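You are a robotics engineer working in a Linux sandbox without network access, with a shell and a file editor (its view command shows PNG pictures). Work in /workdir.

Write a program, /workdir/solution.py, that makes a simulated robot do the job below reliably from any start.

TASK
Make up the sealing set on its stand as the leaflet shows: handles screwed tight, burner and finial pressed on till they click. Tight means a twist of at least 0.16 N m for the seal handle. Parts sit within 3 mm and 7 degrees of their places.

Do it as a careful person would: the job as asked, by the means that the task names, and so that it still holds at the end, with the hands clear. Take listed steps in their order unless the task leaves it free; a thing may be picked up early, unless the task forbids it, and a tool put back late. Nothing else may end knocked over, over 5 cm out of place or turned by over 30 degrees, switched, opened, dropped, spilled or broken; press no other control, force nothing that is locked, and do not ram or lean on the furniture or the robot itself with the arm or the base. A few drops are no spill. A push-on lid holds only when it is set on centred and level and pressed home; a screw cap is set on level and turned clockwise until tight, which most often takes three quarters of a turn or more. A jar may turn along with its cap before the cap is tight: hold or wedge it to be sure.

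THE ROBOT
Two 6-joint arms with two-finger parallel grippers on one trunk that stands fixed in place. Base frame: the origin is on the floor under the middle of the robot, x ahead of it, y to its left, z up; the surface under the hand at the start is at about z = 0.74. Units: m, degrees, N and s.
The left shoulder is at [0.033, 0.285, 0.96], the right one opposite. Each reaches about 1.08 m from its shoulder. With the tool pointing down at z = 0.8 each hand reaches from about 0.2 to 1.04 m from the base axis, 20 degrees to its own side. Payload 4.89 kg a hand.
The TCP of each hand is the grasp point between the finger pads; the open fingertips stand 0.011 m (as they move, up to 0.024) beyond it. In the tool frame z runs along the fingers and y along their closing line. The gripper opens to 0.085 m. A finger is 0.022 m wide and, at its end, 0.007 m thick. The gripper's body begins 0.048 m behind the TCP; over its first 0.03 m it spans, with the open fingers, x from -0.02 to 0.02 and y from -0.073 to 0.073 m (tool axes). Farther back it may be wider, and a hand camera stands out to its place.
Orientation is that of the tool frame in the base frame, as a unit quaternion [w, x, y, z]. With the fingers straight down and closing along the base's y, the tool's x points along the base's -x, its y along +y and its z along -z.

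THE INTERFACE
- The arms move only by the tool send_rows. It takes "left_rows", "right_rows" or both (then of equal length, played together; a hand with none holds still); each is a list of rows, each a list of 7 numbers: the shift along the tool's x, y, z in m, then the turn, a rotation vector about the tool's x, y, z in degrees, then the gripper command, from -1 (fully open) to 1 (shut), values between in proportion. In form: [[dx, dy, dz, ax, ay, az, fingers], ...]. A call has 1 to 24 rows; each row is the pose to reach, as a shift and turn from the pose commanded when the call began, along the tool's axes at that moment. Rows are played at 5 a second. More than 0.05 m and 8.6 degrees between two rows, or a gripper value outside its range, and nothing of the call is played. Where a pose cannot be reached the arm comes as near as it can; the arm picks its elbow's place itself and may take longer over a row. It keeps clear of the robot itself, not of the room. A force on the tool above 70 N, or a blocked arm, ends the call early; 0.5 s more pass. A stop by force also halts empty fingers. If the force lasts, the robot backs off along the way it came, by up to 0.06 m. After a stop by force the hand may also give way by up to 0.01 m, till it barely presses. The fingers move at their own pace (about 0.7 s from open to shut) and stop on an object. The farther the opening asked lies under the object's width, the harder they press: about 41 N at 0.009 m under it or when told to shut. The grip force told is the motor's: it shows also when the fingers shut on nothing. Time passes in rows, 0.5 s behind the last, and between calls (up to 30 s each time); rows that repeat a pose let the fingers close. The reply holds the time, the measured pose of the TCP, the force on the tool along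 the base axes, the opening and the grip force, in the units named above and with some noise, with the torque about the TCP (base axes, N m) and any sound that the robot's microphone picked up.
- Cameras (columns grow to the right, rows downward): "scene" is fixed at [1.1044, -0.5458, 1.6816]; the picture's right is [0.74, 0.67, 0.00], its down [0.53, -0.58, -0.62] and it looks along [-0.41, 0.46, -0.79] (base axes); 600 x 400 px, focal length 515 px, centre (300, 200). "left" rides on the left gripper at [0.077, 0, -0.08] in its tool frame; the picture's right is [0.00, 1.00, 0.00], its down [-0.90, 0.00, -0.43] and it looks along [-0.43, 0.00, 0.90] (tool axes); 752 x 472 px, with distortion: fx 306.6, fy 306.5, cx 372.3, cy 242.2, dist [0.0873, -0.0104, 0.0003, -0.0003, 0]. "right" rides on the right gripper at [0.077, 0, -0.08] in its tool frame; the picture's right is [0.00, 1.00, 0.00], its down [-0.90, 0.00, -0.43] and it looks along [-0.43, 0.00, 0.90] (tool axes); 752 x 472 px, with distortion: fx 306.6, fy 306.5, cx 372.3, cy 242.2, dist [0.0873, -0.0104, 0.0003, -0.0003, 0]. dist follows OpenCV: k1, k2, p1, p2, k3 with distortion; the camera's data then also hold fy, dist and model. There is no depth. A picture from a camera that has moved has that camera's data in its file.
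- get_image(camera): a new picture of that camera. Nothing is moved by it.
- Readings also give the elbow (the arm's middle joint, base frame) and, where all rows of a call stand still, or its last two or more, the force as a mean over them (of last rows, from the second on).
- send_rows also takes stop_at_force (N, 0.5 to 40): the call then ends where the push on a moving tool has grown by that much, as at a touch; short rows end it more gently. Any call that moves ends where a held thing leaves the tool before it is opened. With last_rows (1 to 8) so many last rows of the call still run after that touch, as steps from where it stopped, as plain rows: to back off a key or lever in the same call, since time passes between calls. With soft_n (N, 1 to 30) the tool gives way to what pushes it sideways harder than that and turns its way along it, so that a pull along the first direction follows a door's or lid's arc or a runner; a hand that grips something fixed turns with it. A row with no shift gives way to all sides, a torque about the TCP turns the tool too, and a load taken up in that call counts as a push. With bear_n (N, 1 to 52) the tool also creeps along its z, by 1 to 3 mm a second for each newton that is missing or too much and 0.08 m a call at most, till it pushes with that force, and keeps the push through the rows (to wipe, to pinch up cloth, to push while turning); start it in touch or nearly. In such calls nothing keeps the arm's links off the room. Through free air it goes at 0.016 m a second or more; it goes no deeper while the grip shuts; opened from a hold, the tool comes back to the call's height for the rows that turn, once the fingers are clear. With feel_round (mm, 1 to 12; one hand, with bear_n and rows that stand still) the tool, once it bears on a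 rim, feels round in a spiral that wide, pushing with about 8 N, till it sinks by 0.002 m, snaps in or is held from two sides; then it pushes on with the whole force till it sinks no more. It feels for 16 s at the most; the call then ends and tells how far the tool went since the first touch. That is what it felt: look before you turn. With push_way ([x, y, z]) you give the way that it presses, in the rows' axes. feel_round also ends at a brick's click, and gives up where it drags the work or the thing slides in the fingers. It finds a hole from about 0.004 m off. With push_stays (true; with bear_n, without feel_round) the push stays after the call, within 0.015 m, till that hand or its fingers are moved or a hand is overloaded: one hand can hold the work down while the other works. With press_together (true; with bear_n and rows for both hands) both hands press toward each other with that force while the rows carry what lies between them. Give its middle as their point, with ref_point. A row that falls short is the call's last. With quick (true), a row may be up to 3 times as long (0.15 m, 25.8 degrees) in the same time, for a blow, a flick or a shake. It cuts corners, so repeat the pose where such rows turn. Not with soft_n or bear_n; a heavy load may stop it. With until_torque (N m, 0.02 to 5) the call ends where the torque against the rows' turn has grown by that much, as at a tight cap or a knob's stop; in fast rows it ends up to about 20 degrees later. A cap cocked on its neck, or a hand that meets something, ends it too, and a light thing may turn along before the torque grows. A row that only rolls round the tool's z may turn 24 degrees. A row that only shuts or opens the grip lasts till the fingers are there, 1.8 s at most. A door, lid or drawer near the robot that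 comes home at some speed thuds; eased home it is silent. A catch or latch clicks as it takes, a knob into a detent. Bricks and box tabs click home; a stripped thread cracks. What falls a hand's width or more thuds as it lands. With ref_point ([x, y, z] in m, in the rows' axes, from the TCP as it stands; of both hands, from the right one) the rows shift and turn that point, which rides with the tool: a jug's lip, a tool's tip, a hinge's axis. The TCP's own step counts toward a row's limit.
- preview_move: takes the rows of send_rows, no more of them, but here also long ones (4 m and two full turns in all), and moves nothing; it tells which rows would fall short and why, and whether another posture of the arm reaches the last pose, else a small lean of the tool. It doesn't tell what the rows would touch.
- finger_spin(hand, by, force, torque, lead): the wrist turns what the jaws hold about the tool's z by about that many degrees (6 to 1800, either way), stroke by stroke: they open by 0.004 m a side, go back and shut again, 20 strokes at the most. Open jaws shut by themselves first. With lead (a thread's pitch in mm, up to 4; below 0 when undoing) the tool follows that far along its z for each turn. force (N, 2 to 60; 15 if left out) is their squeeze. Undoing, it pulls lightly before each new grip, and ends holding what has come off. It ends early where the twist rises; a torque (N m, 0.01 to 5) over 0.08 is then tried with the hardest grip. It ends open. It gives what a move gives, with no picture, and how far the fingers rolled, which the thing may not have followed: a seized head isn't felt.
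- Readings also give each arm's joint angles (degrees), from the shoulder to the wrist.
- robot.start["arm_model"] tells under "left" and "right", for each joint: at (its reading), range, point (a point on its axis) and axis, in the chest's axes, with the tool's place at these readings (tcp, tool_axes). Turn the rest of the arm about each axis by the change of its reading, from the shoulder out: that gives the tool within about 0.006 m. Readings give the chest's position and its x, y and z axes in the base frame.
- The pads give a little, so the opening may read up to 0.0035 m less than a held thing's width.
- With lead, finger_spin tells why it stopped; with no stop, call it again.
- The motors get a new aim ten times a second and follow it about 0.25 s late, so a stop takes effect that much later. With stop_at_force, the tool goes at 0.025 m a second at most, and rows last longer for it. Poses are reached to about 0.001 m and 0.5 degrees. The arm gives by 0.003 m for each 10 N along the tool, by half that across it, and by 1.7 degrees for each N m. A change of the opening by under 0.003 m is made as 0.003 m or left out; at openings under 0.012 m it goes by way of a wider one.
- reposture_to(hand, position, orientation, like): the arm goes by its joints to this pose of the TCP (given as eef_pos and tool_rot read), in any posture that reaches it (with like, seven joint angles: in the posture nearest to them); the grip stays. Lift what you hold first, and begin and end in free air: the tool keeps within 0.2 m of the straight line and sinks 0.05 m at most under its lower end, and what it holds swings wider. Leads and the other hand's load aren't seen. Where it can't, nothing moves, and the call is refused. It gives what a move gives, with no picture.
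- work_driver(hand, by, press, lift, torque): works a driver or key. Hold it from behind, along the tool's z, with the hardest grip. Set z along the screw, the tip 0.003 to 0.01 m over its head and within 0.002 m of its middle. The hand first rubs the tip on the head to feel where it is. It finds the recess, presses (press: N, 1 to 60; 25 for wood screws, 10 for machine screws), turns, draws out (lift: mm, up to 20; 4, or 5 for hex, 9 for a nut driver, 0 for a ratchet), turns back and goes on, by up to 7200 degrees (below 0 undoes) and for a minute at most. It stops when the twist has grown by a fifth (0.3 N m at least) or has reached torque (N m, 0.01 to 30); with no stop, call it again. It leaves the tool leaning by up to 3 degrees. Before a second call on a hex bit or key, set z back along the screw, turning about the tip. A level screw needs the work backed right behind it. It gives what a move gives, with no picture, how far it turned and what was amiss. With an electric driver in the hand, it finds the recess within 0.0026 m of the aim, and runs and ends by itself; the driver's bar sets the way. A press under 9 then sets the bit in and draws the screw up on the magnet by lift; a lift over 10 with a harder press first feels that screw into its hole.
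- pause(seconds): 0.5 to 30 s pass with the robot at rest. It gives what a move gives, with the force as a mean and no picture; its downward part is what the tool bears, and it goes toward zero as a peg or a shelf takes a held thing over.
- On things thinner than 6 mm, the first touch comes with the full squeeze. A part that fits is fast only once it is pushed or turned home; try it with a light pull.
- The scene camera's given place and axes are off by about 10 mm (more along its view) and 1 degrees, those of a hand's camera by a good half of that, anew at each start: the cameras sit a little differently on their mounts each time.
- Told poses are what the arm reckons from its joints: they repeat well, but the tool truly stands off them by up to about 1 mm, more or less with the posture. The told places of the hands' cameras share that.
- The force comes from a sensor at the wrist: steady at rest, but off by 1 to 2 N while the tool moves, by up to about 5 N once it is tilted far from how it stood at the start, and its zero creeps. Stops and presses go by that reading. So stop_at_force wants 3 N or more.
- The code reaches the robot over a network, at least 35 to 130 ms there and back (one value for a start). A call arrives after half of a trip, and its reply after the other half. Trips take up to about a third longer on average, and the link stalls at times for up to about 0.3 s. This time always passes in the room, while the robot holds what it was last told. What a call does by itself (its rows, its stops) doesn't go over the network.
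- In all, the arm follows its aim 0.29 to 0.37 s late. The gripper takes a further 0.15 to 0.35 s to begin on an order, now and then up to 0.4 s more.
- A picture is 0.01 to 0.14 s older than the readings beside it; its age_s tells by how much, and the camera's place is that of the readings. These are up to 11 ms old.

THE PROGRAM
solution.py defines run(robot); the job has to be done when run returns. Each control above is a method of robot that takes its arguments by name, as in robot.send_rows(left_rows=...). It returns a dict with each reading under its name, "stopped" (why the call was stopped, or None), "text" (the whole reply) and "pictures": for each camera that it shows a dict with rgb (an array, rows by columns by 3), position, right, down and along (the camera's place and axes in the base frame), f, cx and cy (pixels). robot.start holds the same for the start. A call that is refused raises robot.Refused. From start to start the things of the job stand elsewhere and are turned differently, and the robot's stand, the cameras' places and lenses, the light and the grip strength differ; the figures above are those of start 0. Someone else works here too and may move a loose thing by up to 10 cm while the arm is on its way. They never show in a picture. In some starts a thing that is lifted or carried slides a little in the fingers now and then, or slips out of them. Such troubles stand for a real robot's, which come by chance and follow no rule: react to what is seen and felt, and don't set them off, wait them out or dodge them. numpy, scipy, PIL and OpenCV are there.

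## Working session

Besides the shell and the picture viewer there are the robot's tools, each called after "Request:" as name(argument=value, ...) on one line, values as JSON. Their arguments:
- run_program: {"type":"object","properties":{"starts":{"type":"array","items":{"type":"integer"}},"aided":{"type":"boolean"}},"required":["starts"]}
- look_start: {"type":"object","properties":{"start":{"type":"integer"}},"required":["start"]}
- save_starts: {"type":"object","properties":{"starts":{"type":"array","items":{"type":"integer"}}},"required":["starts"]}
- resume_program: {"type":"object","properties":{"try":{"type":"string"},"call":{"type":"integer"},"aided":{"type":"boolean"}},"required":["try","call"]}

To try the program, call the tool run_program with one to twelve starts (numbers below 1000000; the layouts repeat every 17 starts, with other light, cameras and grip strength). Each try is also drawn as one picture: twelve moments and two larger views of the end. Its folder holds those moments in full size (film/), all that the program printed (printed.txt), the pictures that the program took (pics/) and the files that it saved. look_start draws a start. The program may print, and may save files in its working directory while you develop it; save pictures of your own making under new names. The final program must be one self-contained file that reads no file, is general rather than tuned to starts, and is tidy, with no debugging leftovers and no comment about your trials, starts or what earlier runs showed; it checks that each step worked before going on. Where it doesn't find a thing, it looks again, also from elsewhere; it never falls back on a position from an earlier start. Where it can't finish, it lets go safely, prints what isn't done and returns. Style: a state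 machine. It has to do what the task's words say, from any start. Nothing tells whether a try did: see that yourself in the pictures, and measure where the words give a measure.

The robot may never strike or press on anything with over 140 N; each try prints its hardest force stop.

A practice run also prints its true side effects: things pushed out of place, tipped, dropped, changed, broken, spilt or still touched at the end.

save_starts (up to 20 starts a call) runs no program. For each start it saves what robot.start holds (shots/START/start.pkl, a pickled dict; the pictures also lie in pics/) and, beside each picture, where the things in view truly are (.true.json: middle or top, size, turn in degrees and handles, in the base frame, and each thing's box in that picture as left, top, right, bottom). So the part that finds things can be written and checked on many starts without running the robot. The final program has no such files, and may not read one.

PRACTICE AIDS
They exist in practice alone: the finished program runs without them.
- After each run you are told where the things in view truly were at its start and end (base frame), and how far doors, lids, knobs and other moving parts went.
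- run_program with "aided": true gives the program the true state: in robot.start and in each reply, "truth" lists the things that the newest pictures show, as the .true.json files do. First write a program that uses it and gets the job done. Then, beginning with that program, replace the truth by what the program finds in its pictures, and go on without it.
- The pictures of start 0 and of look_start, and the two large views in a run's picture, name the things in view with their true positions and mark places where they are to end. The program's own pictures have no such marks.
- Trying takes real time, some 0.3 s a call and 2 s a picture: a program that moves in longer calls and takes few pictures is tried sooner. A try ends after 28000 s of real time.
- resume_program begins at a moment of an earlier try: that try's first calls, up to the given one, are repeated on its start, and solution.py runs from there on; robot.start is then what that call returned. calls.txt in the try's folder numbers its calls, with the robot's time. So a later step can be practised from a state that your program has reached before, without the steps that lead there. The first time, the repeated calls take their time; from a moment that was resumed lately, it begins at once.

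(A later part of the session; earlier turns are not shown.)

```bash
cd /workdir && cat src/a_head.py src/b_shapes.py src/c_view.py
```

```text
"""Makes up the sealing set on its stand, in the order of the leaflet.

Every thing on the table has a 3D model that is fitted to the edges in the hand cameras' pictures. The cameras are
calibrated on the stand. A state machine takes the parts one by one: find, grasp, carry, insert, fasten, check.
"""
import itertools
from collections import Counter
from dataclasses import dataclass
from enum import Enum, auto
from functools import cache, cached_property

import cv2
import numpy as np
from scipy.optimize import least_squares
from scipy.spatial import cKDTree
from scipy.spatial.transform import Rotation

MM = 0.001
X, Y, Z = np.eye(3)
TABLE_Z = 0.74
STAND_HEIGHT = 28 * MM
TRAY_FLOOR = 5 * MM


# ---------------------------------------------------------------- geometry

def turn(axis, degrees):
    return cv2.Rodrigues(np.radians(np.multiply(axis, degrees)))[0]


def cross(a, b):
    return np.array([a[1] * b[2] - a[2] * b[1], a[2] * b[0] - a[0] * b[2], a[0] * b[1] - a[1] * b[0]])


def unit(v):
    return v / np.maximum(np.linalg.norm(v, axis=-1, keepdims=True), 1e-12)


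def length(v):
    return float(np.linalg.norm(v))


def bearing(v):
    return float(np.degrees(np.arctan2(v[1], v[0])))


def angle_between(a, b):
    return float(np.degrees(np.arctan2(length(cross(a, b)), a @ b)))


def swing(a, b):
    """The shortest rotation that takes direction a to direction b."""
    return turn(unit(cross(a, b)), angle_between(a, b))


def wrap(degrees, period=360):
    return (degrees + period / 2) % period - period / 2


class Pose:
    def __init__(self, p=(0, 0, 0), R=np.eye(3)):
        self.p, self.R = np.array(p, float), np.array(R, float)

    def __matmul__(self, other):
        return Pose(self.out(other.p), self.R @ other.R)

    def inverse(self):
        return Pose(-self.p @ self.R, self.R.T)

    def out(self, points):
        return np.asarray(points) @ self.R.T + self.p

    def into(self, points):
        return (np.asarray(points) - self.p) @ self.R

    def shifted(self, by):
        return Pose(self.p + by, self.R)

    def raised(self, height):
        """This pose, lifted to the height if it is lower."""
        return self.shifted(Z * max(height - self.p[2], 0))

    def turned(self, R, about):
        return Pose(about + R @ (self.p - about), R @ self.R)

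    def is_near(self, other):
        return length(self.p - other.p) < 15 * MM and (self.R * other.R).sum() > 2.6


def flat_pose(x, y, z, yaw=0.0):
    return Pose((x, y, z), turn(Z, yaw))


def grid_of(centre, radius, step):
    """Points of a level grid within a circle."""
    count = int(radius / step)
    points = np.stack(np.meshgrid(*[np.arange(-count, count + 1) * step] * 2, [0]), axis=-1).reshape(-1, 3)
    return centre + points[np.linalg.norm(points, axis=1) <= radius]


def line(a, b, step, margin=0.0):
    """Points along a straight edge, with its direction."""
    a, b = np.array(a, float), np.array(b, float)
    count = max(int(length(b - a) * (1 - 2 * margin) / step), 1)
    share = margin + (1 - 2 * margin) * (np.arange(count) + 0.5) / count
    return a + share[:, None] * (b - a), np.tile(unit(b - a), (count, 1))


def circle(centre, radius, step):
    angles = np.linspace(0, 2 * np.pi, max(int(2 * np.pi * radius / step), 10), endpoint=False)
    outward = np.c_[np.cos(angles), np.sin(angles), 0 * angles]
    return np.add(centre, radius * outward), np.cross(Z, outward)


class Box:
    def __init__(self, x, y, z, rounded=0.0):
        """Spans along the three axes and the radius of the edges, in mm."""
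        self.low, self.high = np.sort([x, y, z], axis=1).T * MM
        self.rounded = rounded * MM

    def distance(self, points):
        beyond = np.maximum(self.low - points, points - self.high)
        return np.linalg.norm(np.maximum(beyond, 0), axis=-1) + np.minimum(beyond.max(axis=-1), 0)

    def contains(self, points, margin):
        return ((points > self.low - margin) & (points < self.high + margin)).all(axis=-1)

    def edges(self, eye, step):
        seen = [eye < self.low, eye > self.high]
        found = []
        for along, i, j in itertools.product(range(3), (0, 1), (0, 1)):
            u, v = (along + 1) % 3, (along + 2) % 3
            if seen[i][u] or seen[j][v]:
                a, b = self.low.copy(), self.high.copy()
                a[u] = b[u] = (self.low, self.high)[i][u]
                a[v] = b[v] = (self.low, self.high)[j][v]
                corner = np.eye(3)[u] * (2 * i - 1) + np.eye(3)[v] * (2 * j - 1)
                normal = unit(corner if seen[i][u] and seen[j][v] else cross(b - a, eye - a))
                inset = self.rounded * (normal * np.sign(normal @ corner) - corner)
                found.append(line(a + inset, b + inset, step, 0.06))
        return found

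    def skin(self, step):
        """Points on the surface, closer together along the edges than on the faces."""
        found = []
        for gap, faces in ((step, 2), (3 * step, 1)):
            grid = [np.linspace(a, b, int(np.ceil((b - a) / gap)) + 1) for a, b in zip(self.low, self.high)]
            points = np.stack(np.meshgrid(*grid), axis=-1).reshape(-1, 3)
            found.append(points[((points == self.low) | (points == self.high)).sum(axis=1) >= faces])
        return np.vstack(found)


class Lathe:
    def __init__(self, *profile, at=(0, 0)):
        """A solid of revolution from (radius, height) pairs in mm, bottom to top."""
        self.radii, self.heights = np.array(profile, float).T * MM
        self.centre = np.array([*at, 0.0]) * MM
        self.outline = np.c_[np.r_[0, self.radii, 0], np.r_[self.heights[0], self.heights, self.heights[-1]]]
        self.normals = unit(np.diff(self.outline, axis=0)[:, ::-1] * [1, -1])
        reach = self.radii.max()
        self.low = self.centre + [-reach, -reach, self.heights[0]]
        self.high = self.centre + [reach, reach, self.heights[-1]]

    def distance(self, points):
        local = points - self.centre
        section = np.stack([np.hypot(local[..., 0], local[..., 1]), local[..., 2]], axis=-1)[..., None, :]
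        start, side = self.outline[:-1], np.diff(self.outline, axis=0)
        share = np.clip(((section - start) * side).sum(axis=-1) / (side ** 2).sum(axis=-1), 0, 1)
        gap = np.linalg.norm(section - start - share[..., None] * side, axis=-1).min(axis=-1)
        return np.where(self.contains(points, 0), -gap, gap)

    def contains(self, points, margin):
        local = points - self.centre
        height = local[..., 2]
        return ((height > self.heights[0] - margin) & (height < self.heights[-1] + margin)
                & (np.hypot(local[..., 0], local[..., 1]) < np.interp(height, self.heights, self.radii) + margin))

    def edges(self, eye, step):
        eye = eye - self.centre
        found = []
        for k, (radius, height) in enumerate(zip(self.radii, self.heights)):
            below, above = self.normals[k], self.normals[k + 1]
            if below[0] * above[1] - below[1] * above[0] > 0:
                points, tangents = circle([0, 0, height], radius, step)
                sight = np.c_[points[:, :2] @ eye[:2] / radius - radius, eye[2] - points[:, 2]]
                low_seen, high_seen = sight @ below > 0, sight @ above > 0
                keep = low_seen | high_seen if below @ above < 0.55 else low_seen != high_seen
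                found.append((points[keep] + self.centre, tangents[keep]))
        for (r0, z0), (r1, z1), normal in zip(self.outline[1:-2], self.outline[2:-1], self.normals[1:-1]):
            spread = (normal[0] * r0 - normal[1] * (eye[2] - z0)) / max(normal[0] * length(eye[:2]), 1e-9)
            if abs(spread) < 1 and z1 - z0 > step / 2:
                for side in (-1, 1):
                    angle = np.arctan2(eye[1], eye[0]) + side * np.arccos(spread)
                    outward = np.array([np.cos(angle), np.sin(angle), 0])
                    found.append(line(self.centre + r0 * outward + z0 * Z, self.centre + r1 * outward + z1 * Z, step))
        return found

    def skin(self, step):
        heights = np.unique(np.r_[self.heights, np.arange(self.heights[0], self.heights[-1], step)])
        rings = [(np.interp(z, self.heights, self.radii), z) for z in heights]
        rings += [(r, self.heights[end]) for end in (0, -1) for r in np.arange(step, self.radii[end], 2 * step)]
        return np.vstack([circle(self.centre + z * Z, r, step)[0] for r, z in rings])


class Shape:
    """Pieces that make up a thing, and rims: edges drawn anticlockwise about their darker side."""

    def __init__(self, *pieces, rims=(), step=1.5 * MM, outlined=True):
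        self.pieces, self.rims, self.step, self.outlined = pieces, list(rims), step, outlined
        self.low = np.min([piece.low for piece in pieces], axis=0)
        self.high = np.max([piece.high for piece in pieces], axis=0)
        self.middle = (self.low + self.high) / 2
        self.height = self.high[2]
        self.size = length(self.high - self.middle)
        self.skin = np.vstack([piece.skin(2.5 * MM) for piece in pieces])


class Part(Shape):
    """A loose part of the set, standing on z = 0. grips are the stretches of its axis where it can be held, as
    (from, to, width, cost); work is the fingertips' height and the width with which it is screwed or pressed on;
    tilts are the angles at which it can come to rest."""

    def __init__(self, material, *pieces, grips, work=None, tilts=(0, 90), square=False, reversible=False, **look):
        super().__init__(*pieces, **look)
        self.material, self.grips, self.work, self.tilts = material, grips, work, tilts
        self.square, self.reversible, self.reversal = square, reversible, Pose(Z * self.height, turn(X, 180))


def round_rim(x, y, z, radius, step=1.5, facing=1):
    points, tangents = circle(np.array([x, y, z]) * MM, radius * MM, step * MM)
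    return points, facing * tangents, facing


def square_rim(x, y, z, half_x, half_y, step=2.0, dark_inside=True):
    corners = np.array([[x + i * half_x, y + j * half_y, z] for i, j in ((-1, -1), (1, -1), (1, 1), (-1, 1))]) * MM
    corners = corners if dark_inside else corners[::-1]
    sides = [line(a, b, step * MM, min(0.15, 2 * MM / length(b - a))) for a, b in zip(corners, np.roll(corners, -1, 0))]
    return *(np.vstack(each) for each in zip(*sides)), 1


def bore(radius, z=0):
    """The rim of a bore in a part's underside (z = 0) or top."""
    return round_rim(0, 0, z, radius, 1, facing=1 if z else -1)


class Thing:
    def __init__(self, kind, pose):
        self.kind, self.pose, self.shape = kind, pose, SHAPES[kind]

    @property
    def middle(self):
        return self.pose.out(self.shape.middle)

    @property
    def axis(self):
        return self.pose.R[:, 2]

    def at(self, pose):
        return Thing(self.kind, pose)

    def is_near(self, other):
        return length(self.middle - other.middle) < 4 * MM and angle_between(self.axis, other.axis) < 25

    def distance(self, points):
        local = self.pose.into(points)
        return np.min([piece.distance(local) for piece in self.shape.pieces], axis=0)

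    @property
    def skin(self):
        return self.pose.out(self.shape.skin)

    @property
    def inside(self):
        return self.pose.out(self.shape.skin[::7] * 0.7 + self.shape.middle * 0.3)

    @property
    def tilt(self):
        return angle_between(self.axis, Z)

    def edges(self, eye):
        """Points and directions of the edges that face the eye, and which of them are rims."""
        shape, eye = self.shape, self.pose.into(eye)
        outline = [e for piece in shape.pieces for e in piece.edges(eye, shape.step)] if shape.outlined else []
        rims = [(points, tangents) for points, tangents, facing in shape.rims
                if facing * unit(eye - points[0])[2] > 0.25]
        points, tangents = (np.vstack(each) for each in zip((np.zeros((0, 3)),) * 2, *outline, *rims))
        is_rim = np.arange(len(points)) >= sum(len(edge[0]) for edge in outline)
        return self.pose.out(points), tangents @ self.pose.R.T, is_rim

    def hides(self, points, eye, margin):
        """Which of the points lie behind this thing, seen from the eye."""
        hidden = np.zeros(len(points), bool)
        start = self.pose.into(points)
        sight = unit(self.pose.into(eye) - start) + 1e-12
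        for piece in self.shape.pieces:
            a, b = (piece.low - margin - start) / sight, (piece.high + margin - start) / sight
            enter, leave = np.maximum(np.minimum(a, b).max(axis=1), 0), np.maximum(a, b).min(axis=1)
            hit = leave > enter
            if isinstance(piece, Lathe) and hit.any():
                way = enter[hit, None] + (leave - enter)[hit, None] * np.linspace(0, 1, 30)
                hit[hit] = piece.contains(start[hit, None] + way[..., None] * sight[hit, None], margin).any(axis=1)
            hidden |= hit
        return hidden


# ---------------------------------------------------------------- the things (mm)

SOCKETS = [(-98, 45), (-36, 45), (26, 45)]
WELL = (94, 43)
BATON_HOLES = [(-100, -50), (-58, -50), (-16, -50), (26, -50)]
SPINDLE = (88, -42)
LEAFLET_LEAN = 30
TRAYS = {'left': 'lamp tray', 'right': 'seal tray'}
FLOORS = {'lamp tray': TRAY_FLOOR, 'seal tray': TRAY_FLOOR, 'stand': STAND_HEIGHT}


def tray(half_x, half_y, *fittings):
    walls = [Box((-half_x, half_x), (side * half_y, side * (half_y - 4)), (5, 13)) for side in (-1, 1)]
    walls += [Box((side * half_x, side * (half_x - 4)), (-half_y, half_y), (5, 13)) for side in (-1, 1)]
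    return Shape(*walls, *fittings, outlined=False,
                 rims=[square_rim(0, 0, 13, half_x - 4.2, half_y - 4.2, 6),
                       square_rim(0, 0, 13, half_x - 0.3, half_y - 0.3, 6, dark_inside=False)])


def spool(colour):
    return Part(colour, Lathe((21.3, 0), (21.3, 17)), rims=[bore(4.2), bore(4.2, 17)],
                grips=[(0, 17, 42, 0)], reversible=True)


def baton(colour):
    return Part(colour, Box((-5.75, 5.75), (-5.75, 5.75), (0, 90), 1.2), step=2 * MM,
                grips=[(35, 90, 12, 0)], square=True, reversible=True)


SHAPES = {
    'stand': Shape(Box((-130, 130), (-85, 85), (0, 28)), Lathe((3.5, 28), (3.5, 74), at=SPINDLE), outlined=False,
                   rims=[square_rim(0, 0, 28, 130, 85, 6, dark_inside=False), round_rim(*WELL, 28, 22.6, 2.5),
                         *(square_rim(x, y, 28, 13.5, 13.5, 2.5) for x, y in SOCKETS),
                         *(square_rim(x, y, 28, 6.6, 6.6) for x, y in BATON_HOLES)]),
    'lamp tray': tray(120, 105, Box((-97.5, -68.5), (-85, 85), (5, 19))),
    'seal tray': tray(110, 100, *(Lathe((3, 5), (3, 17), at=(-68, y)) for y in (-60, 0, 60))),
    'leaflet': Shape(Box((-213, 213), (0, 300), (-3, 0)), outlined=False,
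                     rims=[square_rim(0, 150, 0, 213, 150, 8, dark_inside=False)]),
    'die': Part('brass', Box((-12.9, 12.9), (-12.9, 12.9), (0, 26), 1.3), Lathe((3.8, 26), (3.8, 48), (3.2, 49)),
                grips=[(0, 26, 26, 0), (27, 48, 7.6, 4)], square=True),
< truncated lines 346-612 >
...5 * (offsets / reach) ** 2), axis=1)
    before, here, after, peak = (values[np.arange(len(best)), best] for values in (before, here, after, peaks))
    shift = offsets[best] + np.clip(0.25 * (before - after) / np.minimum(before - 2 * here + after, -1e-6), -0.3, 0.3)
    weights = np.clip((peak - 1.2) / 3, 0, 1)
    return Trace(view, thing.pose.into(points), normals, pixels + shift[:, None] * normals, weights)


def support(traces, pose, within=1.0):
    """The share of the visible edge points that the pictures bear out, and their number."""
    agree = np.concatenate([t.agreement(pose, within) for t in traces])
    return float(agree.sum() / max(len(agree), 1)), len(agree)


def fit(thing, views, others, shift_mm, turn_degrees, reaches=(6, 3, 1.5), axes=np.eye(3)):
    """Moves the thing onto its edges in the pictures and returns their support. shift_mm and turn_degrees tell how
    uncertain its pose is along and about each of the axes."""
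    first, pivot = thing.pose, thing.middle
    scales = np.r_[np.multiply(shift_mm, MM), turn_degrees]
    free = np.flatnonzero(scales)
    change = np.zeros(6)

    def posed(values):
        amounts = values * scales
        return first.turned(turn(axes @ amounts[3:], 1), pivot).shifted(axes @ amounts[:3])

    for reach in reaches:
        traces = [trace(view, thing, others, reach) for view in views]
        traces = [t for t in traces if len(t.points)]
        if not traces:
            return 0.0, 0

        def misses(values):
            pose = posed(values)
            return np.concatenate([t.misses(pose) for t in traces])

        now = misses(change)
        slopes = np.stack([(misses(change + 1e-3 * np.eye(6)[k]) - now) * 1e3 for k in free], axis=1)
        trust = np.concatenate([t.weights for t in traces])
        step = np.zeros(len(free))
        for width in np.geomspace(reach, max(reach / 4, 0.4), 6):
            weighted = slopes.T * trust / (1 + ((now + slopes @ step) / width) ** 2) ** 2
            step = -np.linalg.solve(weighted @ slopes + np.eye(len(free)), weighted @ now + change[free])
        change[free] += step
        thing.pose = posed(change)
    return support(traces, thing.pose)


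def calibrate(stand, views):
    """Finds the stand's pose and a camera's mount error together, from several of its pictures."""
    camera = views[0].camera
    start = np.r_[stand.pose.p[:2] / MM, TABLE_Z / MM, bearing(stand.pose.R[:, 0]), np.zeros(6)]
    spread = np.array([30, 30, 0.02, 10, 8, 8, 10, 1, 1, 1])
    traces = []
    for view in views:
        single = stand.at(stand.pose)
        match(single, [view], 70 * MM, 9)
        share, count = fit(single, [view], [], (20, 20, 20), (1.5, 1.5, 5), (8, 5, 3, 2))
        if share > 0.6 and count > 100:
            traces.append(trace(view, single, [], 2))
    if len(traces) < 3:
        return False

    def misses(values, width):
        pose = flat_pose(*values[:3] * MM, values[3])
        return np.concatenate([t.misses(pose, t.view.mounted(values[4:])) * t.weights for t in traces]
                              + [(values - start) / spread * width])

    best = start
    for width, reach in ((1.0, 2.5), (0.3, 1.5), (0.3, 1.5)):
        best = least_squares(misses, best, args=(width,), loss='soft_l1', f_scale=width, x_scale=spread).x
        camera.mount, stand.pose = best[4:], flat_pose(*best[:3] * MM, best[3])
        for view in views:
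            view.update()
        traces = [trace(view, stand, [], reach) for view in views]
    camera.wood = wood_colour(stand, views)
    return support(traces, stand.pose, 0.8)[0] > 0.65


def wood_colour(stand, views):
    """The colour of the stand's bare top. An overexposed channel is made up from the next one."""
    bare = stand.pose.out(np.array(list(itertools.product(range(-120, 60, 10), (-20, -5, 10), [28]))) * MM)
    colours = [view.sample(pixels[view.shows(pixels)]) for view in views for pixels in [view.project(bare)]]
    wood = np.median(np.vstack(colours), axis=0)
    for k in (1, 0):
        if wood[k] > 250:
            wood[k] = max(wood[k], wood[k + 1] * USUAL_WOOD[k] / USUAL_WOOD[k + 1])
    return wood


def align(view, stand):
    """Corrects the pose of the fixed camera by where it shows the stand."""
    seen = stand.at(stand.pose)
    match(seen, [view], 0.06, 6)
    if fit(seen, [view], [], (15, 15, 15), (1, 1, 1), (4, 3, 2, 1.5))[0] > 0.4:
        view.pose = stand.pose @ seen.pose.inverse() @ view.pose


@cache
def pattern(kind, cell):
    """The stand's brightness or a tray's orange rim as seen from above, and the height of that pattern."""
    half_x, half_y = SHAPES[kind].high[:2] / MM
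    x, y = np.meshgrid(*(np.arange(-count, count + 1) * cell / MM
                         for count in np.round((np.array([half_x, half_y]) + 10) * MM / cell)))
    inset = np.minimum(half_x - np.abs(x), half_y - np.abs(y))
    if kind != 'stand':
        return np.exp(-0.5 * ((inset - 3) / 3.5) ** 2).astype(np.float32), 11 * MM
    light = np.where(inset > 0, 1, 0.55)
    for holes, half in ((SOCKETS, 13.5), (BATON_HOLES, 6.6)):
        for hole_x, hole_y in holes:
            light[(np.abs(x - hole_x) < half) & (np.abs(y - hole_y) < half)] = 0
    light[np.hypot(x - WELL[0], y - WELL[1]) < 22.6] = 0.1
    return light.astype(np.float32), STAND_HEIGHT


def from_above(view, kind, grid, cell):
    """What pattern() stands for, at the points of a level grid, and which of them the picture shows."""
    pixels = view.project(grid)
    shown = view.shows(pixels)
    red, _, blue = np.log(view.sample(pixels, cv2.GaussianBlur(view.rgb, (0, 0), 0.8)) + 30).transpose(2, 0, 1)
    if kind == 'stand':
        return blue, shown
    width = 2 * int(9 * MM / cell) + 1
    return np.minimum(cv2.morphologyEx(red - blue, cv2.MORPH_TOPHAT, np.ones((width, width), np.uint8)), 0.25), shown


def match(thing, views, within, degrees, cell=3 * MM):
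    """Moves the stand or a tray to where its pattern best matches the pictures, near its present pose. Returns how
    well it does."""
    template, height = pattern(thing.kind, cell)
    rows, columns = template.shape
    margin = int(within / cell)
    half = int(np.hypot(rows, columns) / 2 + 1.42 * margin) + 2
    grid = np.stack(np.meshgrid(*[np.arange(-half, half + 1) * cell] * 2, [height]), axis=-1)[:, :, 0]
    values, shown = map(np.array, zip(*(from_above(view, thing.kind, thing.pose.out(grid), cell) for view in views)))
    if not shown.any():
        return 0.0
    above = ((values * shown).sum(axis=0) / np.maximum(shown.sum(axis=0), 1)).astype(np.float32)
    above[~shown.any(axis=0)] = np.percentile(values[shown], 70)
    size = np.array([columns, rows]) + 2 * margin
    best = (-1.0, thing.pose)
    for yaw in np.arange(-degrees, degrees + 0.1, 3):
        R = turn(Z, yaw)
        warp = np.c_[R[:2, :2], half - R[:2, :2] @ (size - 1) / 2]
        turned = cv2.warpAffine(above, warp, size, flags=cv2.INTER_LINEAR | cv2.WARP_INVERSE_MAP)
        _, score, _, spot = cv2.minMaxLoc(cv2.matchTemplate(turned, template, cv2.TM_CCOEFF_NORMED))
        if score > best[0]:
            best = score, thing.pose @ Pose(R @ np.r_[np.subtract(spot, margin) * cell, 0], R)
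    thing.pose = best[1]
    return best[0]


def match_leaflet(leaflet, views, within, degrees):
    """Moves the leaflet to where the pictures are brightest just inside its border and darkest just outside."""
    points, tangents = (each[::3] for each in leaflet.shape.rims[0][:2])
    inside, outside = (points + gap * MM * np.cross(Z, tangents) for gap in (-7, 7))
    shifts = grid_of(np.zeros(3), within, 6 * MM)[:, None]
    best = (-np.inf, leaflet.pose)
    for yaw in np.arange(-degrees, degrees + 0.1, 2):
        pose = leaflet.pose.turned(turn(Z, yaw), leaflet.pose.p)
        score = 0
        for view in views:
            light = np.log(cv2.GaussianBlur(view.rgb[..., 2], (0, 0), 1.5) + 30)
            pixels = [view.project(pose.out(border) + shifts) for border in (inside, outside)]
            step = np.clip(view.sample(pixels[0], light) - view.sample(pixels[1], light), -0.25, 0.25)
            score = score + (step * view.shows(pixels[0]) * view.shows(pixels[1])).sum(axis=1)
        if score.max() > best[0]:
            best = score.max(), pose.shifted(shifts[score.argmax(), 0])
    leaflet.pose = best[1]


@cache
def resting_poses(kind, attitude):
    """The ways in which a part can stand or lie on the plane z = 0, or lean on something there, with its middle over
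    the origin."""
    shape, poses = SHAPES[kind], []
    step = 180 / round(shape.size / MM * 0.7)
    tilts, rises = shape.tilts[1:] if attitude == 'lying' else (0,), (0,)
    if attitude == 'leaning':
        step = 90 / np.ceil(60 / step)
        tilts, rises = np.arange(0, 91 if shape.reversible else 181, step).round(), (-10, -3, 4, 11)
    for tilt in tilts:
        if tilt % 180:
            yaws = np.arange(0, 180 if shape.reversible and tilt == 90 else 360, step)
        else:
            yaws = np.arange(0, 90, 10) if shape.square else (0,)
        for yaw, rise in itertools.product(yaws, rises):
            R = turn(Z, yaw) @ turn(Y, tilt)
            poses.append(Pose(-(R @ shape.middle) * [1, 1, 0] + (rise * MM - (shape.skin @ R[2]).min()) * Z, R))
    return poses


def coloured(view, points, material):
    """For points in space: whether the picture shows each, and how much it has the material's colour there. Glare
    hides the colour of brass and copper."""
    pixels = view.project(points)
    shown, colour = view.shows(pixels), view.sample(pixels, view.materials[material]) / 255
    if material in ('brass', 'copper'):
        shown &= (colour > 0.5) | (view.sample(pixels)[..., 0] < 245)
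    return shown, colour * shown


def guesses(kind, views, spots, attitude):
    """Poses of a part on the spots at which the pictures have its colour and its outline, the best first."""
    shape, poses, found = SHAPES[kind], resting_poses(kind, attitude), []

    def with_colour(among, points, share):
        shown, colour = np.sum([coloured(view, among[:, None] + points, shape.material) for view in views], axis=0)
        return among[colour.sum(axis=1) > share * np.maximum(shown.sum(axis=1), len(points))]

    heights = {round(pose.out(shape.middle)[2], 3) for pose in poses}
    spots = with_colour(spots, np.outer(list(heights), Z), 0.15)
    for pose in poses:
        likely = with_colour(spots, pose.out(np.outer([0.25, 0.5, 0.75], Z * shape.height)), 0.5)
        tiles = np.floor(likely / (40 * MM)) @ [1e6, 1e3, 1]
        for tile in np.unique(tiles):
            near = likely[tiles == tile]
            thing = Thing(kind, pose.shifted(near.mean(axis=0)))
            score, count = 0, 0
            for view in views:
                if view.shows(view.project(thing.middle)):
                    points, tangents, _ = (each[::2] for each in thing.edges(view.pose.p))
                    dx, dy = unit(view.project(points + 0.1 * MM * tangents) - view.project(points)).T
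                    grain = view.sample(view.project(points + (near - near.mean(axis=0))[:, None]), view.grain)
                    score = score + (grain * np.c_[dy * dy - dx * dx, -2 * dx * dy]).sum(axis=2).mean(axis=1)
                    count += 1
            if count and score.max() > 0.2 * count:
                found.append((score.max() / (count + 0.3), thing.at(pose.shifted(near[score.argmax()]))))
    found.sort(key=lambda entry: -entry[0])
    return found


def outline_support(thing, traces):
    """The shares of a part's visible edge points that the pictures bear out: of all, of those at its ends, and of
    those at its head."""
    agree, at_end = np.concatenate([t.agreement(thing.pose) for t in traces]), []
    for t in traces:
        along = unit(t.view.project(thing.middle + MM * thing.axis) - t.view.project(thing.middle))
        at_end += list(np.abs(t.normals @ along) > 0.7)
    at_head = (np.concatenate([t.points[:, 2] for t in traces]) > 0.6 * thing.shape.height) | thing.shape.reversible
    return agree.mean(), *((agree[group].sum() + 2 * agree.mean()) / (sum(group) + 2) for group in (at_end, at_head))


def likeness(thing, views, others):
    """How well the pictures bear out all of a part's outline and its colour: from 0 to 1, or None if they hide it."""
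    inner, traces, colours = thing.inside, [], []
    for view in views:
        edges = trace(view, thing, others, 1.5)
        shown, colour = coloured(view, inner, thing.shape.material)
        for other in view.before(thing, others):
            shown &= ~other.hides(inner, view.pose.p, MM)
        if len(edges.points) > 0.3 * len(thing.edges(view.pose.p)[0]) and shown.mean() > 0.2:
            traces.append(edges)
            colours += list(colour[shown])
    if not traces:
        return None
    mirrored = 0.3 if thing.shape.material == 'steel' else 0
    return float(min(outline_support(thing, traces)) * min(np.mean(colours) / 0.7 + mirrored, 1))


def overflow(thing, views):
    """How much of the pictures just outside a part's outline has its colour too."""
    around, colours = 1.4 * thing.skin[::3] - 0.4 * thing.middle, [0]
    for view in views:
        shown, colour = coloured(view, around, thing.shape.material)
        colours += list(colour[shown & ~thing.hides(2 * around - view.pose.p, view.pose.p, 1.5 * MM)])
    return np.mean(colours)


def fit_held(part, held, view, others, slack, slanted):
    """The part's pose in the tool's frame as the picture shows it. It may have slid down by up to slack and, if it
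    was carried at a slant, turned between the pads. It is taken to have done so only if its edges fit clearly better
    that way and its colour is gone from the place that it would have left."""
    view.carried = [part]
    part.pose = first = view.tool @ held
    eye, axes, pads = view.pose.p, view.tool.R, view.tool.out(Z * (fingertip(view.opening) - 10 * MM))
    behind = 2 * part.inside - eye
    colour = coloured(view, behind, part.shape.material)[1]
    slides, tilts = [0, -4, *range(4, int(slack / MM) + 8, 4)], (0, -8, 8, -16, 16) if slanted else (0,)
    fits = []
    for slide, degrees in itertools.product(slides, tilts):
        part.pose = first.turned(turn(axes[:, 1], degrees), pads).shifted(-Z * slide * MM)
        play = (((1, 0.5, 1.5), (0.7, 3 if degrees else 0.7, 0.7)) if slanted
                else ((0.2, 0.5, 2), (0.3, 0.3, 0.7 * part.shape.square)))
        count = fit(part, [view], others, *play, (5, 2.5, 1.5), axes)[1]
        whole, ends, _ = outline_support(part, [trace(view, part, others, 1.5)]) if count > 20 else (0, 0, 0)
        score = (whole + min(whole, ends)) / 2
        left_behind = np.mean(colour * ~part.hides(behind, eye, MM))
        fits.append((score - 2 * left_behind - 0.1 * bool(fits) - 0.003 * abs(degrees), part.pose))
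        if fits[0][0] > 0.7:
            break
    part.pose = max(fits, key=lambda entry: entry[0])[1]
    return view.tool.inverse() @ part.pose
```

```bash
cd /workdir && sed -n 38,200p src/b_shapes.py; sed -n 1,215p src/c_view.py
```

```text
    'seal tray': tray(110, 100, *(Lathe((3, 5), (3, 17), at=(-68, y)) for y in (-60, 0, 60))),
    'leaflet': Shape(Box((-213, 213), (0, 300), (-3, 0)), outlined=False,
                     rims=[square_rim(0, 150, 0, 213, 150, 8, dark_inside=False)]),
    'die': Part('brass', Box((-12.9, 12.9), (-12.9, 12.9), (0, 26), 1.3), Lathe((3.8, 26), (3.8, 48), (3.2, 49)),
                grips=[(0, 26, 26, 0), (27, 48, 7.6, 4)], square=True),
    'ferrule': Part('steel', Lathe((10.45, 0), (10.45, 12)), rims=[bore(4.2), bore(4.2, 12)],
                    grips=[(0, 12, 21, 0)], reversible=True),
    'handle': Part('dark wood', Lathe((10, 0), (9.9, 16.5), (7.3, 26.6), (13.45, 39.6), (13.5, 61.5), (6.9, 68)),
                   grips=[(40, 61, 27.7, 0), (0, 16, 20, 3)], work=(45, 27.7), tilts=(0, 86, 180)),
    'lamp': Part('copper', Lathe((21.5, 0), (21.5, 33.4), (7.4, 40), (7.4, 48.5)),
                 grips=[(0, 33, 43.7, 0), (40, 48.5, 15, 3)]),
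    'burner': Part('brass', Lathe((12.5, 0), (12.5, 14.2), (5.8, 14.3), (5.8, 21.7), (2.3, 23.7), (2.3, 28.4)),
                   rims=[bore(7.6)], grips=[(0, 14, 26, 0), (14.5, 22, 12, 1)], work=(15.5, 12), tilts=(0, 90, 125)),
    'snuffer': Part('steel', Lathe((9.3, 0), (9.3, 21.6), (5.6, 24.7), (1, 26)), rims=[bore(6.6)],
                    grips=[(0, 21.5, 18.8, 0)], tilts=(0, 90, 180)),
    'green spool': spool('green'),
    'red spool': spool('red'),
    'finial': Part('brass', Lathe((8.7, 0), (8.7, 15.5), (5.2, 17.3), (1, 18)), rims=[bore(3.8)],
                   grips=[(0, 15, 17.6, 0)], work=(21, 0), tilts=(0, 90, 180)),
    'red baton': baton('red'),
    'green baton': baton('green'),
    'blue baton': baton('blue'),
}


@dataclass
class Step:
    """A part's place on the stand: its axis, and the height of its underside where it first meets the opening or pin
    (entry), where it comes to rest when set on, and where it is home. on is the step of the part that carries it;
    part is the part once it is set on."""
    name: str
    kind: str
    place: tuple
    entry: float
    rest: float
    home: float
    on: object = None
    part: Thing = None
    done: bool = False

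    @property
    def depth(self):
        return (self.entry - self.rest) * MM


def leaflet_steps():
    dies = [Step(f'die {k}', 'die', place, 28, 14, 14) for k, place in enumerate(SOCKETS, 1)]
    ferrules = [Step(f'ferrule {k}', 'ferrule', die.place, 63, 40, 40, die) for k, die in enumerate(dies, 1)]
    handles = [Step(f'handle {k}', 'handle', die.place, 63, 59.5, 52, die) for k, die in enumerate(dies, 1)]
    lamp = Step('lamp', 'lamp', WELL, 28, 14, 14)
    burner = Step('burner', 'burner', WELL, 63, 56, 54, lamp)
    colours = ('red', 'red', 'green', 'blue')
    return [*dies, *ferrules, *handles, lamp, burner, Step('snuffer', 'snuffer', WELL, 82, 68, 68, burner),
            Step('green spool', 'green spool', SPINDLE, 74, 28, 28),
            Step('red spool', 'red spool', SPINDLE, 74, 45, 45),
            Step('finial', 'finial', SPINDLE, 74, 66, 64.5),
            *(Step(f'baton {k} ({colour})', f'{colour} baton', place, 28, 14, 14)
              for k, (colour, place) in enumerate(zip(colours, BATON_HOLES), 1))]


# ---------------------------------------------------------------- the gripper

OPEN = 0.085
CAMERA_PLACE = np.array([0.077, 0, -0.08])


def fingertip(opening):
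    """How far the fingertips stand beyond the TCP at this opening."""
    return np.sqrt(0.0575 ** 2 - (opening / 2 - 0.0057) ** 2) - 0.033


class Gripper:
    """The hand at one opening, as convex prisms: a span along x and an outline in (y, distance behind the TCP)."""

    def __init__(self, opening):
        pad, tip = opening / 2 / MM, -fingertip(opening) / MM
        elbow, top = max(pad + 34, 68), 72 + opening / MM / 4
        fingers = [(11, [(pad, tip), (pad + 7.3, tip), (pad + 7.3, tip + 38), (pad, tip + 38)]),
                   (11.5, [(pad + 7, tip + 6), (pad + 13.5, tip + 6), (pad + 34, tip + 45), (pad + 7, tip + 45)]),
                   (14, [(pad + 1, tip + 38), (pad + 31, tip + 38), (pad + 35, tip + 47), (elbow, top),
                         (pad + 1, top)]),
                   (20, [(pad + 1, tip + 60), (pad + 22, tip + 60), (45, 90), (10, 90)])]
        prisms = [((-x, x), np.multiply(outline, (side, 1))[::side]) for x, outline in fingers for side in (-1, 1)]
        self.finger_count = len(prisms)
        blocks = [((-21, 21), 30, 47, 80), ((-41, 41), 45, 94, 130), ((-58, -20), 18, 80, 127),
                  ((-30, 30), elbow + 4, top - 4, 100), ((30, 103), 21, 80, 130)]
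        prisms += [(x, np.array([(-y, near), (y, near), (y, far), (-y, far)])) for x, y, near, far in blocks]
        planes, self.hulls = [], []
        for (left, right), outline in prisms:
            normals = unit(np.roll(outline, -1, 0) - outline)[:, ::-1] * [1, -1]
            planes.append([(-1, 0, 0, left), (1, 0, 0, -right),
                           *((0, n[0], -n[1], -n @ corner) for n, corner in zip(normals, outline))])
            self.hulls.append(np.array([(x, y, -behind) for x in (left, right) for y, behind in outline]) * MM)
        self.planes = (np.vstack(planes) * [1, 1, 1, MM]).astype(np.float32)
        self.firsts = np.cumsum([0] + [len(each) for each in planes[:-1]])
        self.corners = np.vstack(self.hulls)

    def distance(self, points):
        """The least distance of any of the points (tool frame) from the hand."""
        if not len(points):
            return np.inf
        beyond = self.planes[:, :3] @ points.T.astype(np.float32) + self.planes[:, 3:]
        return float(min(part.max(axis=0).min() for part in np.split(beyond, self.firsts[1:])))


@cache
def gripper_at(half_millimetres):
    return Gripper(half_millimetres * MM / 2)


def gripper(opening):
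    return gripper_at(round(2 * opening / MM))


# ---------------------------------------------------------------- pictures

USUAL_WOOD = np.array([220.0, 188, 138])


class Camera:
    """What a camera's pictures share: its error of place (mm) and turn (degrees), and the stand's colour in them."""

    def __init__(self):
        self.mount, self.wood, self.tools = np.zeros(6), USUAL_WOOD, []

    def steadied(self, tool, told):
        """The pose of the tool that carries the camera, by the mean of how the two stood in all pictures so far."""
        self.tools.append(told.inverse() @ tool)
        return told @ Pose(np.mean([each.p for each in self.tools], axis=0),
                           Rotation.from_matrix([each.R for each in self.tools]).mean().as_matrix())


class View:
    def __init__(self, picture, camera, tool=None, opening=OPEN):
        self.image, self.camera, self.opening = picture['rgb'], camera, opening
        axes = np.c_[picture['right'], picture['down'], picture['along']]
        self.told = Pose(picture['position'], Rotation.from_matrix(axes).as_matrix())
        self.focal = np.array([picture['f'], picture.get('fy', picture['f'])])
        self.centre = np.array([picture['cx'], picture['cy']]) - 0.5
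        self.distortion = picture.get('dist', np.zeros(5))
        self.tool = None if tool is None else camera.steadied(tool, self.told)
        self.carried = []
        self.update()

    def mounted(self, mount):
        return self.told @ Pose(mount[:3] * MM, turn(mount[3:], 1))

    def update(self):
        """Takes over the camera's present mount error, and masks the hand."""
        self.pose = self.mounted(self.camera.mount)
        self.free = np.ones(self.image.shape[:2], np.uint8)
        if self.tool is not None:
            hand = gripper(self.opening)
            for hull in hand.hulls[:hand.finger_count + 1]:
                self.fill(self.free, self.tool.out(hull), 0)
        self.free = cv2.erode(self.free, np.ones((9, 9), np.uint8), borderValue=0)

    @cached_property
    def rgb(self):
        return self.image.astype(np.float32)

    @cached_property
    def level(self):
        """The brightness halfway between the two sides of an edge."""
        light, near = self.rgb.mean(axis=2), np.ones((5, 5), np.uint8)
        return (cv2.dilate(light, near) + cv2.erode(light, near)) / 2

    @cached_property
    def materials(self):
        """For each material, where the picture has its colour. Colours are taken relative to the stand's wood."""
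        smooth = cv2.GaussianBlur(self.rgb, (0, 0), 0.8) + 10
        red, green, blue = np.log(smooth / (self.camera.wood + 10)).transpose(2, 0, 1).astype(np.float32)
        warm, cool = red - green, blue - green
        contrast = cv2.morphologyEx(green, cv2.MORPH_GRADIENT, np.ones((11, 11), np.uint8))
        masks = {'red': (warm > 0.35) & (cool > -0.3 * warm),
                 'copper': (warm > 0.27) & (cool < -0.25 * warm) & (cool > -1.5 * warm),
                 'brass': (cool < -0.36) & (warm < 0.28) & (warm > -0.15),
                 'green': (warm < -0.13) & (cool < 0.05),
                 'blue': (cool > 0.27) & (red < -0.4),
                 'dark wood': (red < -0.7) & (np.abs(warm) < 0.2) & (np.abs(cool - 0.07) < 0.2),
                 'steel': (warm < 0.04) & (np.abs(cool - 0.21) < 0.15) & (contrast > 0.22)}
        return {name: mask.astype(np.uint8) * 255 for name, mask in masks.items()}

    @cached_property
    def grain(self):
        """The direction of the edge at each pixel as a doubled angle, of length 1 where the edge is clear."""
        light = np.log(cv2.GaussianBlur(self.rgb, (0, 0), 1.0) + 40)
        gx, gy = (cv2.Sobel(light, cv2.CV_32F, *way, scale=1 / 8) for way in ((1, 0), (0, 1)))
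        doubled = np.dstack([(gx * gx - gy * gy).mean(axis=2), (2 * gx * gy).mean(axis=2)])
        return doubled / ((gx * gx + gy * gy).mean(axis=2, keepdims=True) + 0.015 ** 2) * self.free[..., None]

    def project(self, points, pose=None):
        local = (pose or self.pose).into(points)
        depth = np.maximum(local[..., 2], 1e-4)
        x, y = np.clip(local[..., 0] / depth, -2, 2), np.clip(local[..., 1] / depth, -1.4, 1.4)
        k1, k2, p1, p2, k3 = self.distortion
        r2 = x * x + y * y
        gain = 1 + r2 * (k1 + r2 * (k2 + r2 * k3))
        bent = [x * gain + 2 * p1 * x * y + p2 * (r2 + 2 * x * x), y * gain + p1 * (r2 + 2 * y * y) + 2 * p2 * x * y]
        return np.stack(bent, axis=-1) * self.focal + self.centre

    def fill(self, image, points, value):
        corners = np.round(self.project(points) * 16).astype(np.int32)
        cv2.fillConvexPoly(image, cv2.convexHull(corners), value, shift=4)

    def sample(self, pixels, image=None, method=cv2.INTER_LINEAR):
        """Values at pixel positions of any array shape; zero outside the picture."""
        image = self.rgb if image is None else image
        flat = pixels.reshape(-1, 2)
        padded = np.zeros((len(flat) // 1024 + 1, 1024, 2), np.float32)
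        padded.reshape(-1, 2)[:len(flat)] = flat
        values = cv2.remap(image, padded, None, method).reshape(-1, *image.shape[2:])
        return values[:len(flat)].reshape(pixels.shape[:-1] + image.shape[2:])

    def shows(self, pixels):
        return self.sample(pixels, self.free, cv2.INTER_NEAREST) > 0

    def visible(self, thing, points, others):
        """Which of a thing's points neither the fingers, the thing itself nor other things hide."""
        pixels = self.project(points)
        if thing in self.carried:
            seen = ((pixels > 4) & (pixels < np.subtract(self.image.shape[1::-1], 5))).all(axis=1)
        else:
            seen = self.shows(pixels)
        eye = self.pose.p
        seen &= ~thing.hides(points, eye, -0.3 * MM)
        for other in self.before(thing, others):
            seen &= ~other.hides(points + unit(eye - points) * 2 * MM, eye, 0.8 * MM)
        return seen

    def before(self, thing, others):
        """The things that may stand between the camera and a thing."""
        eye, way = self.pose.p, thing.middle - self.pose.p
        return [other for other in [*others, *self.carried] if other is not thing
                and length(other.middle - eye - way * np.clip((other.middle - eye) @ way / (way @ way), 0, 1))
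                < other.shape.size + thing.shape.size]


@dataclass
class Trace:
    """Edge points of a model and where a picture shows them, along their normals."""
    view: View
    points: np.ndarray
    normals: np.ndarray
    found: np.ndarray
    weights: np.ndarray

    def misses(self, pose, camera=None):
        return ((self.view.project(pose.out(self.points), camera) - self.found) * self.normals).sum(axis=1)

    def agreement(self, pose, within=1.0):
        return np.sqrt(self.weights) * (np.abs(self.misses(pose)) < within)


def trace(view, thing, others, reach):
    """Looks for each visible edge point of the thing within reach pixels across the edge."""
    points, tangents, is_rim = thing.edges(view.pose.p)
    seen = view.visible(thing, points, others)
    points, tangents, is_rim = points[seen], tangents[seen], is_rim[seen]
    pixels = view.project(points)
    along = view.project(points + 0.1 * MM * tangents) - pixels
    normals = unit(along)[:, ::-1] * [-1, 1]
    offsets = np.arange(-reach - 1.5, reach + 1.6, 0.5)
    across = pixels[:, None] + offsets[:, None] * normals[:, None]
    strips = [view.sample(across + side * unit(along)[:, None], method=cv2.INTER_CUBIC) for side in (-1, 0, 1)]
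    profile = sum(strips) / 3
    change = (profile[:, 2:] - profile[:, :-2]) * 100 / (view.sample(across[:, 1:-1], view.level)[..., None] + 40)
    slope = np.where(is_rim[:, None], change.mean(axis=2), np.sqrt((change ** 2).mean(axis=2)))
    before, here, after = slope[:, :-2], slope[:, 1:-1], slope[:, 2:]
    offsets = offsets[2:-2]
    peaks = np.where((here >= before) & (here > after), np.maximum(here, 0), 0)
    best = np.argmax(np.sqrt(peaks) * np.exp(-0.5 * (offsets / reach) ** 2), axis=1)
    before, here, after, peak = (values[np.arange(len(best)), best] for values in (before, here, after, peaks))
```

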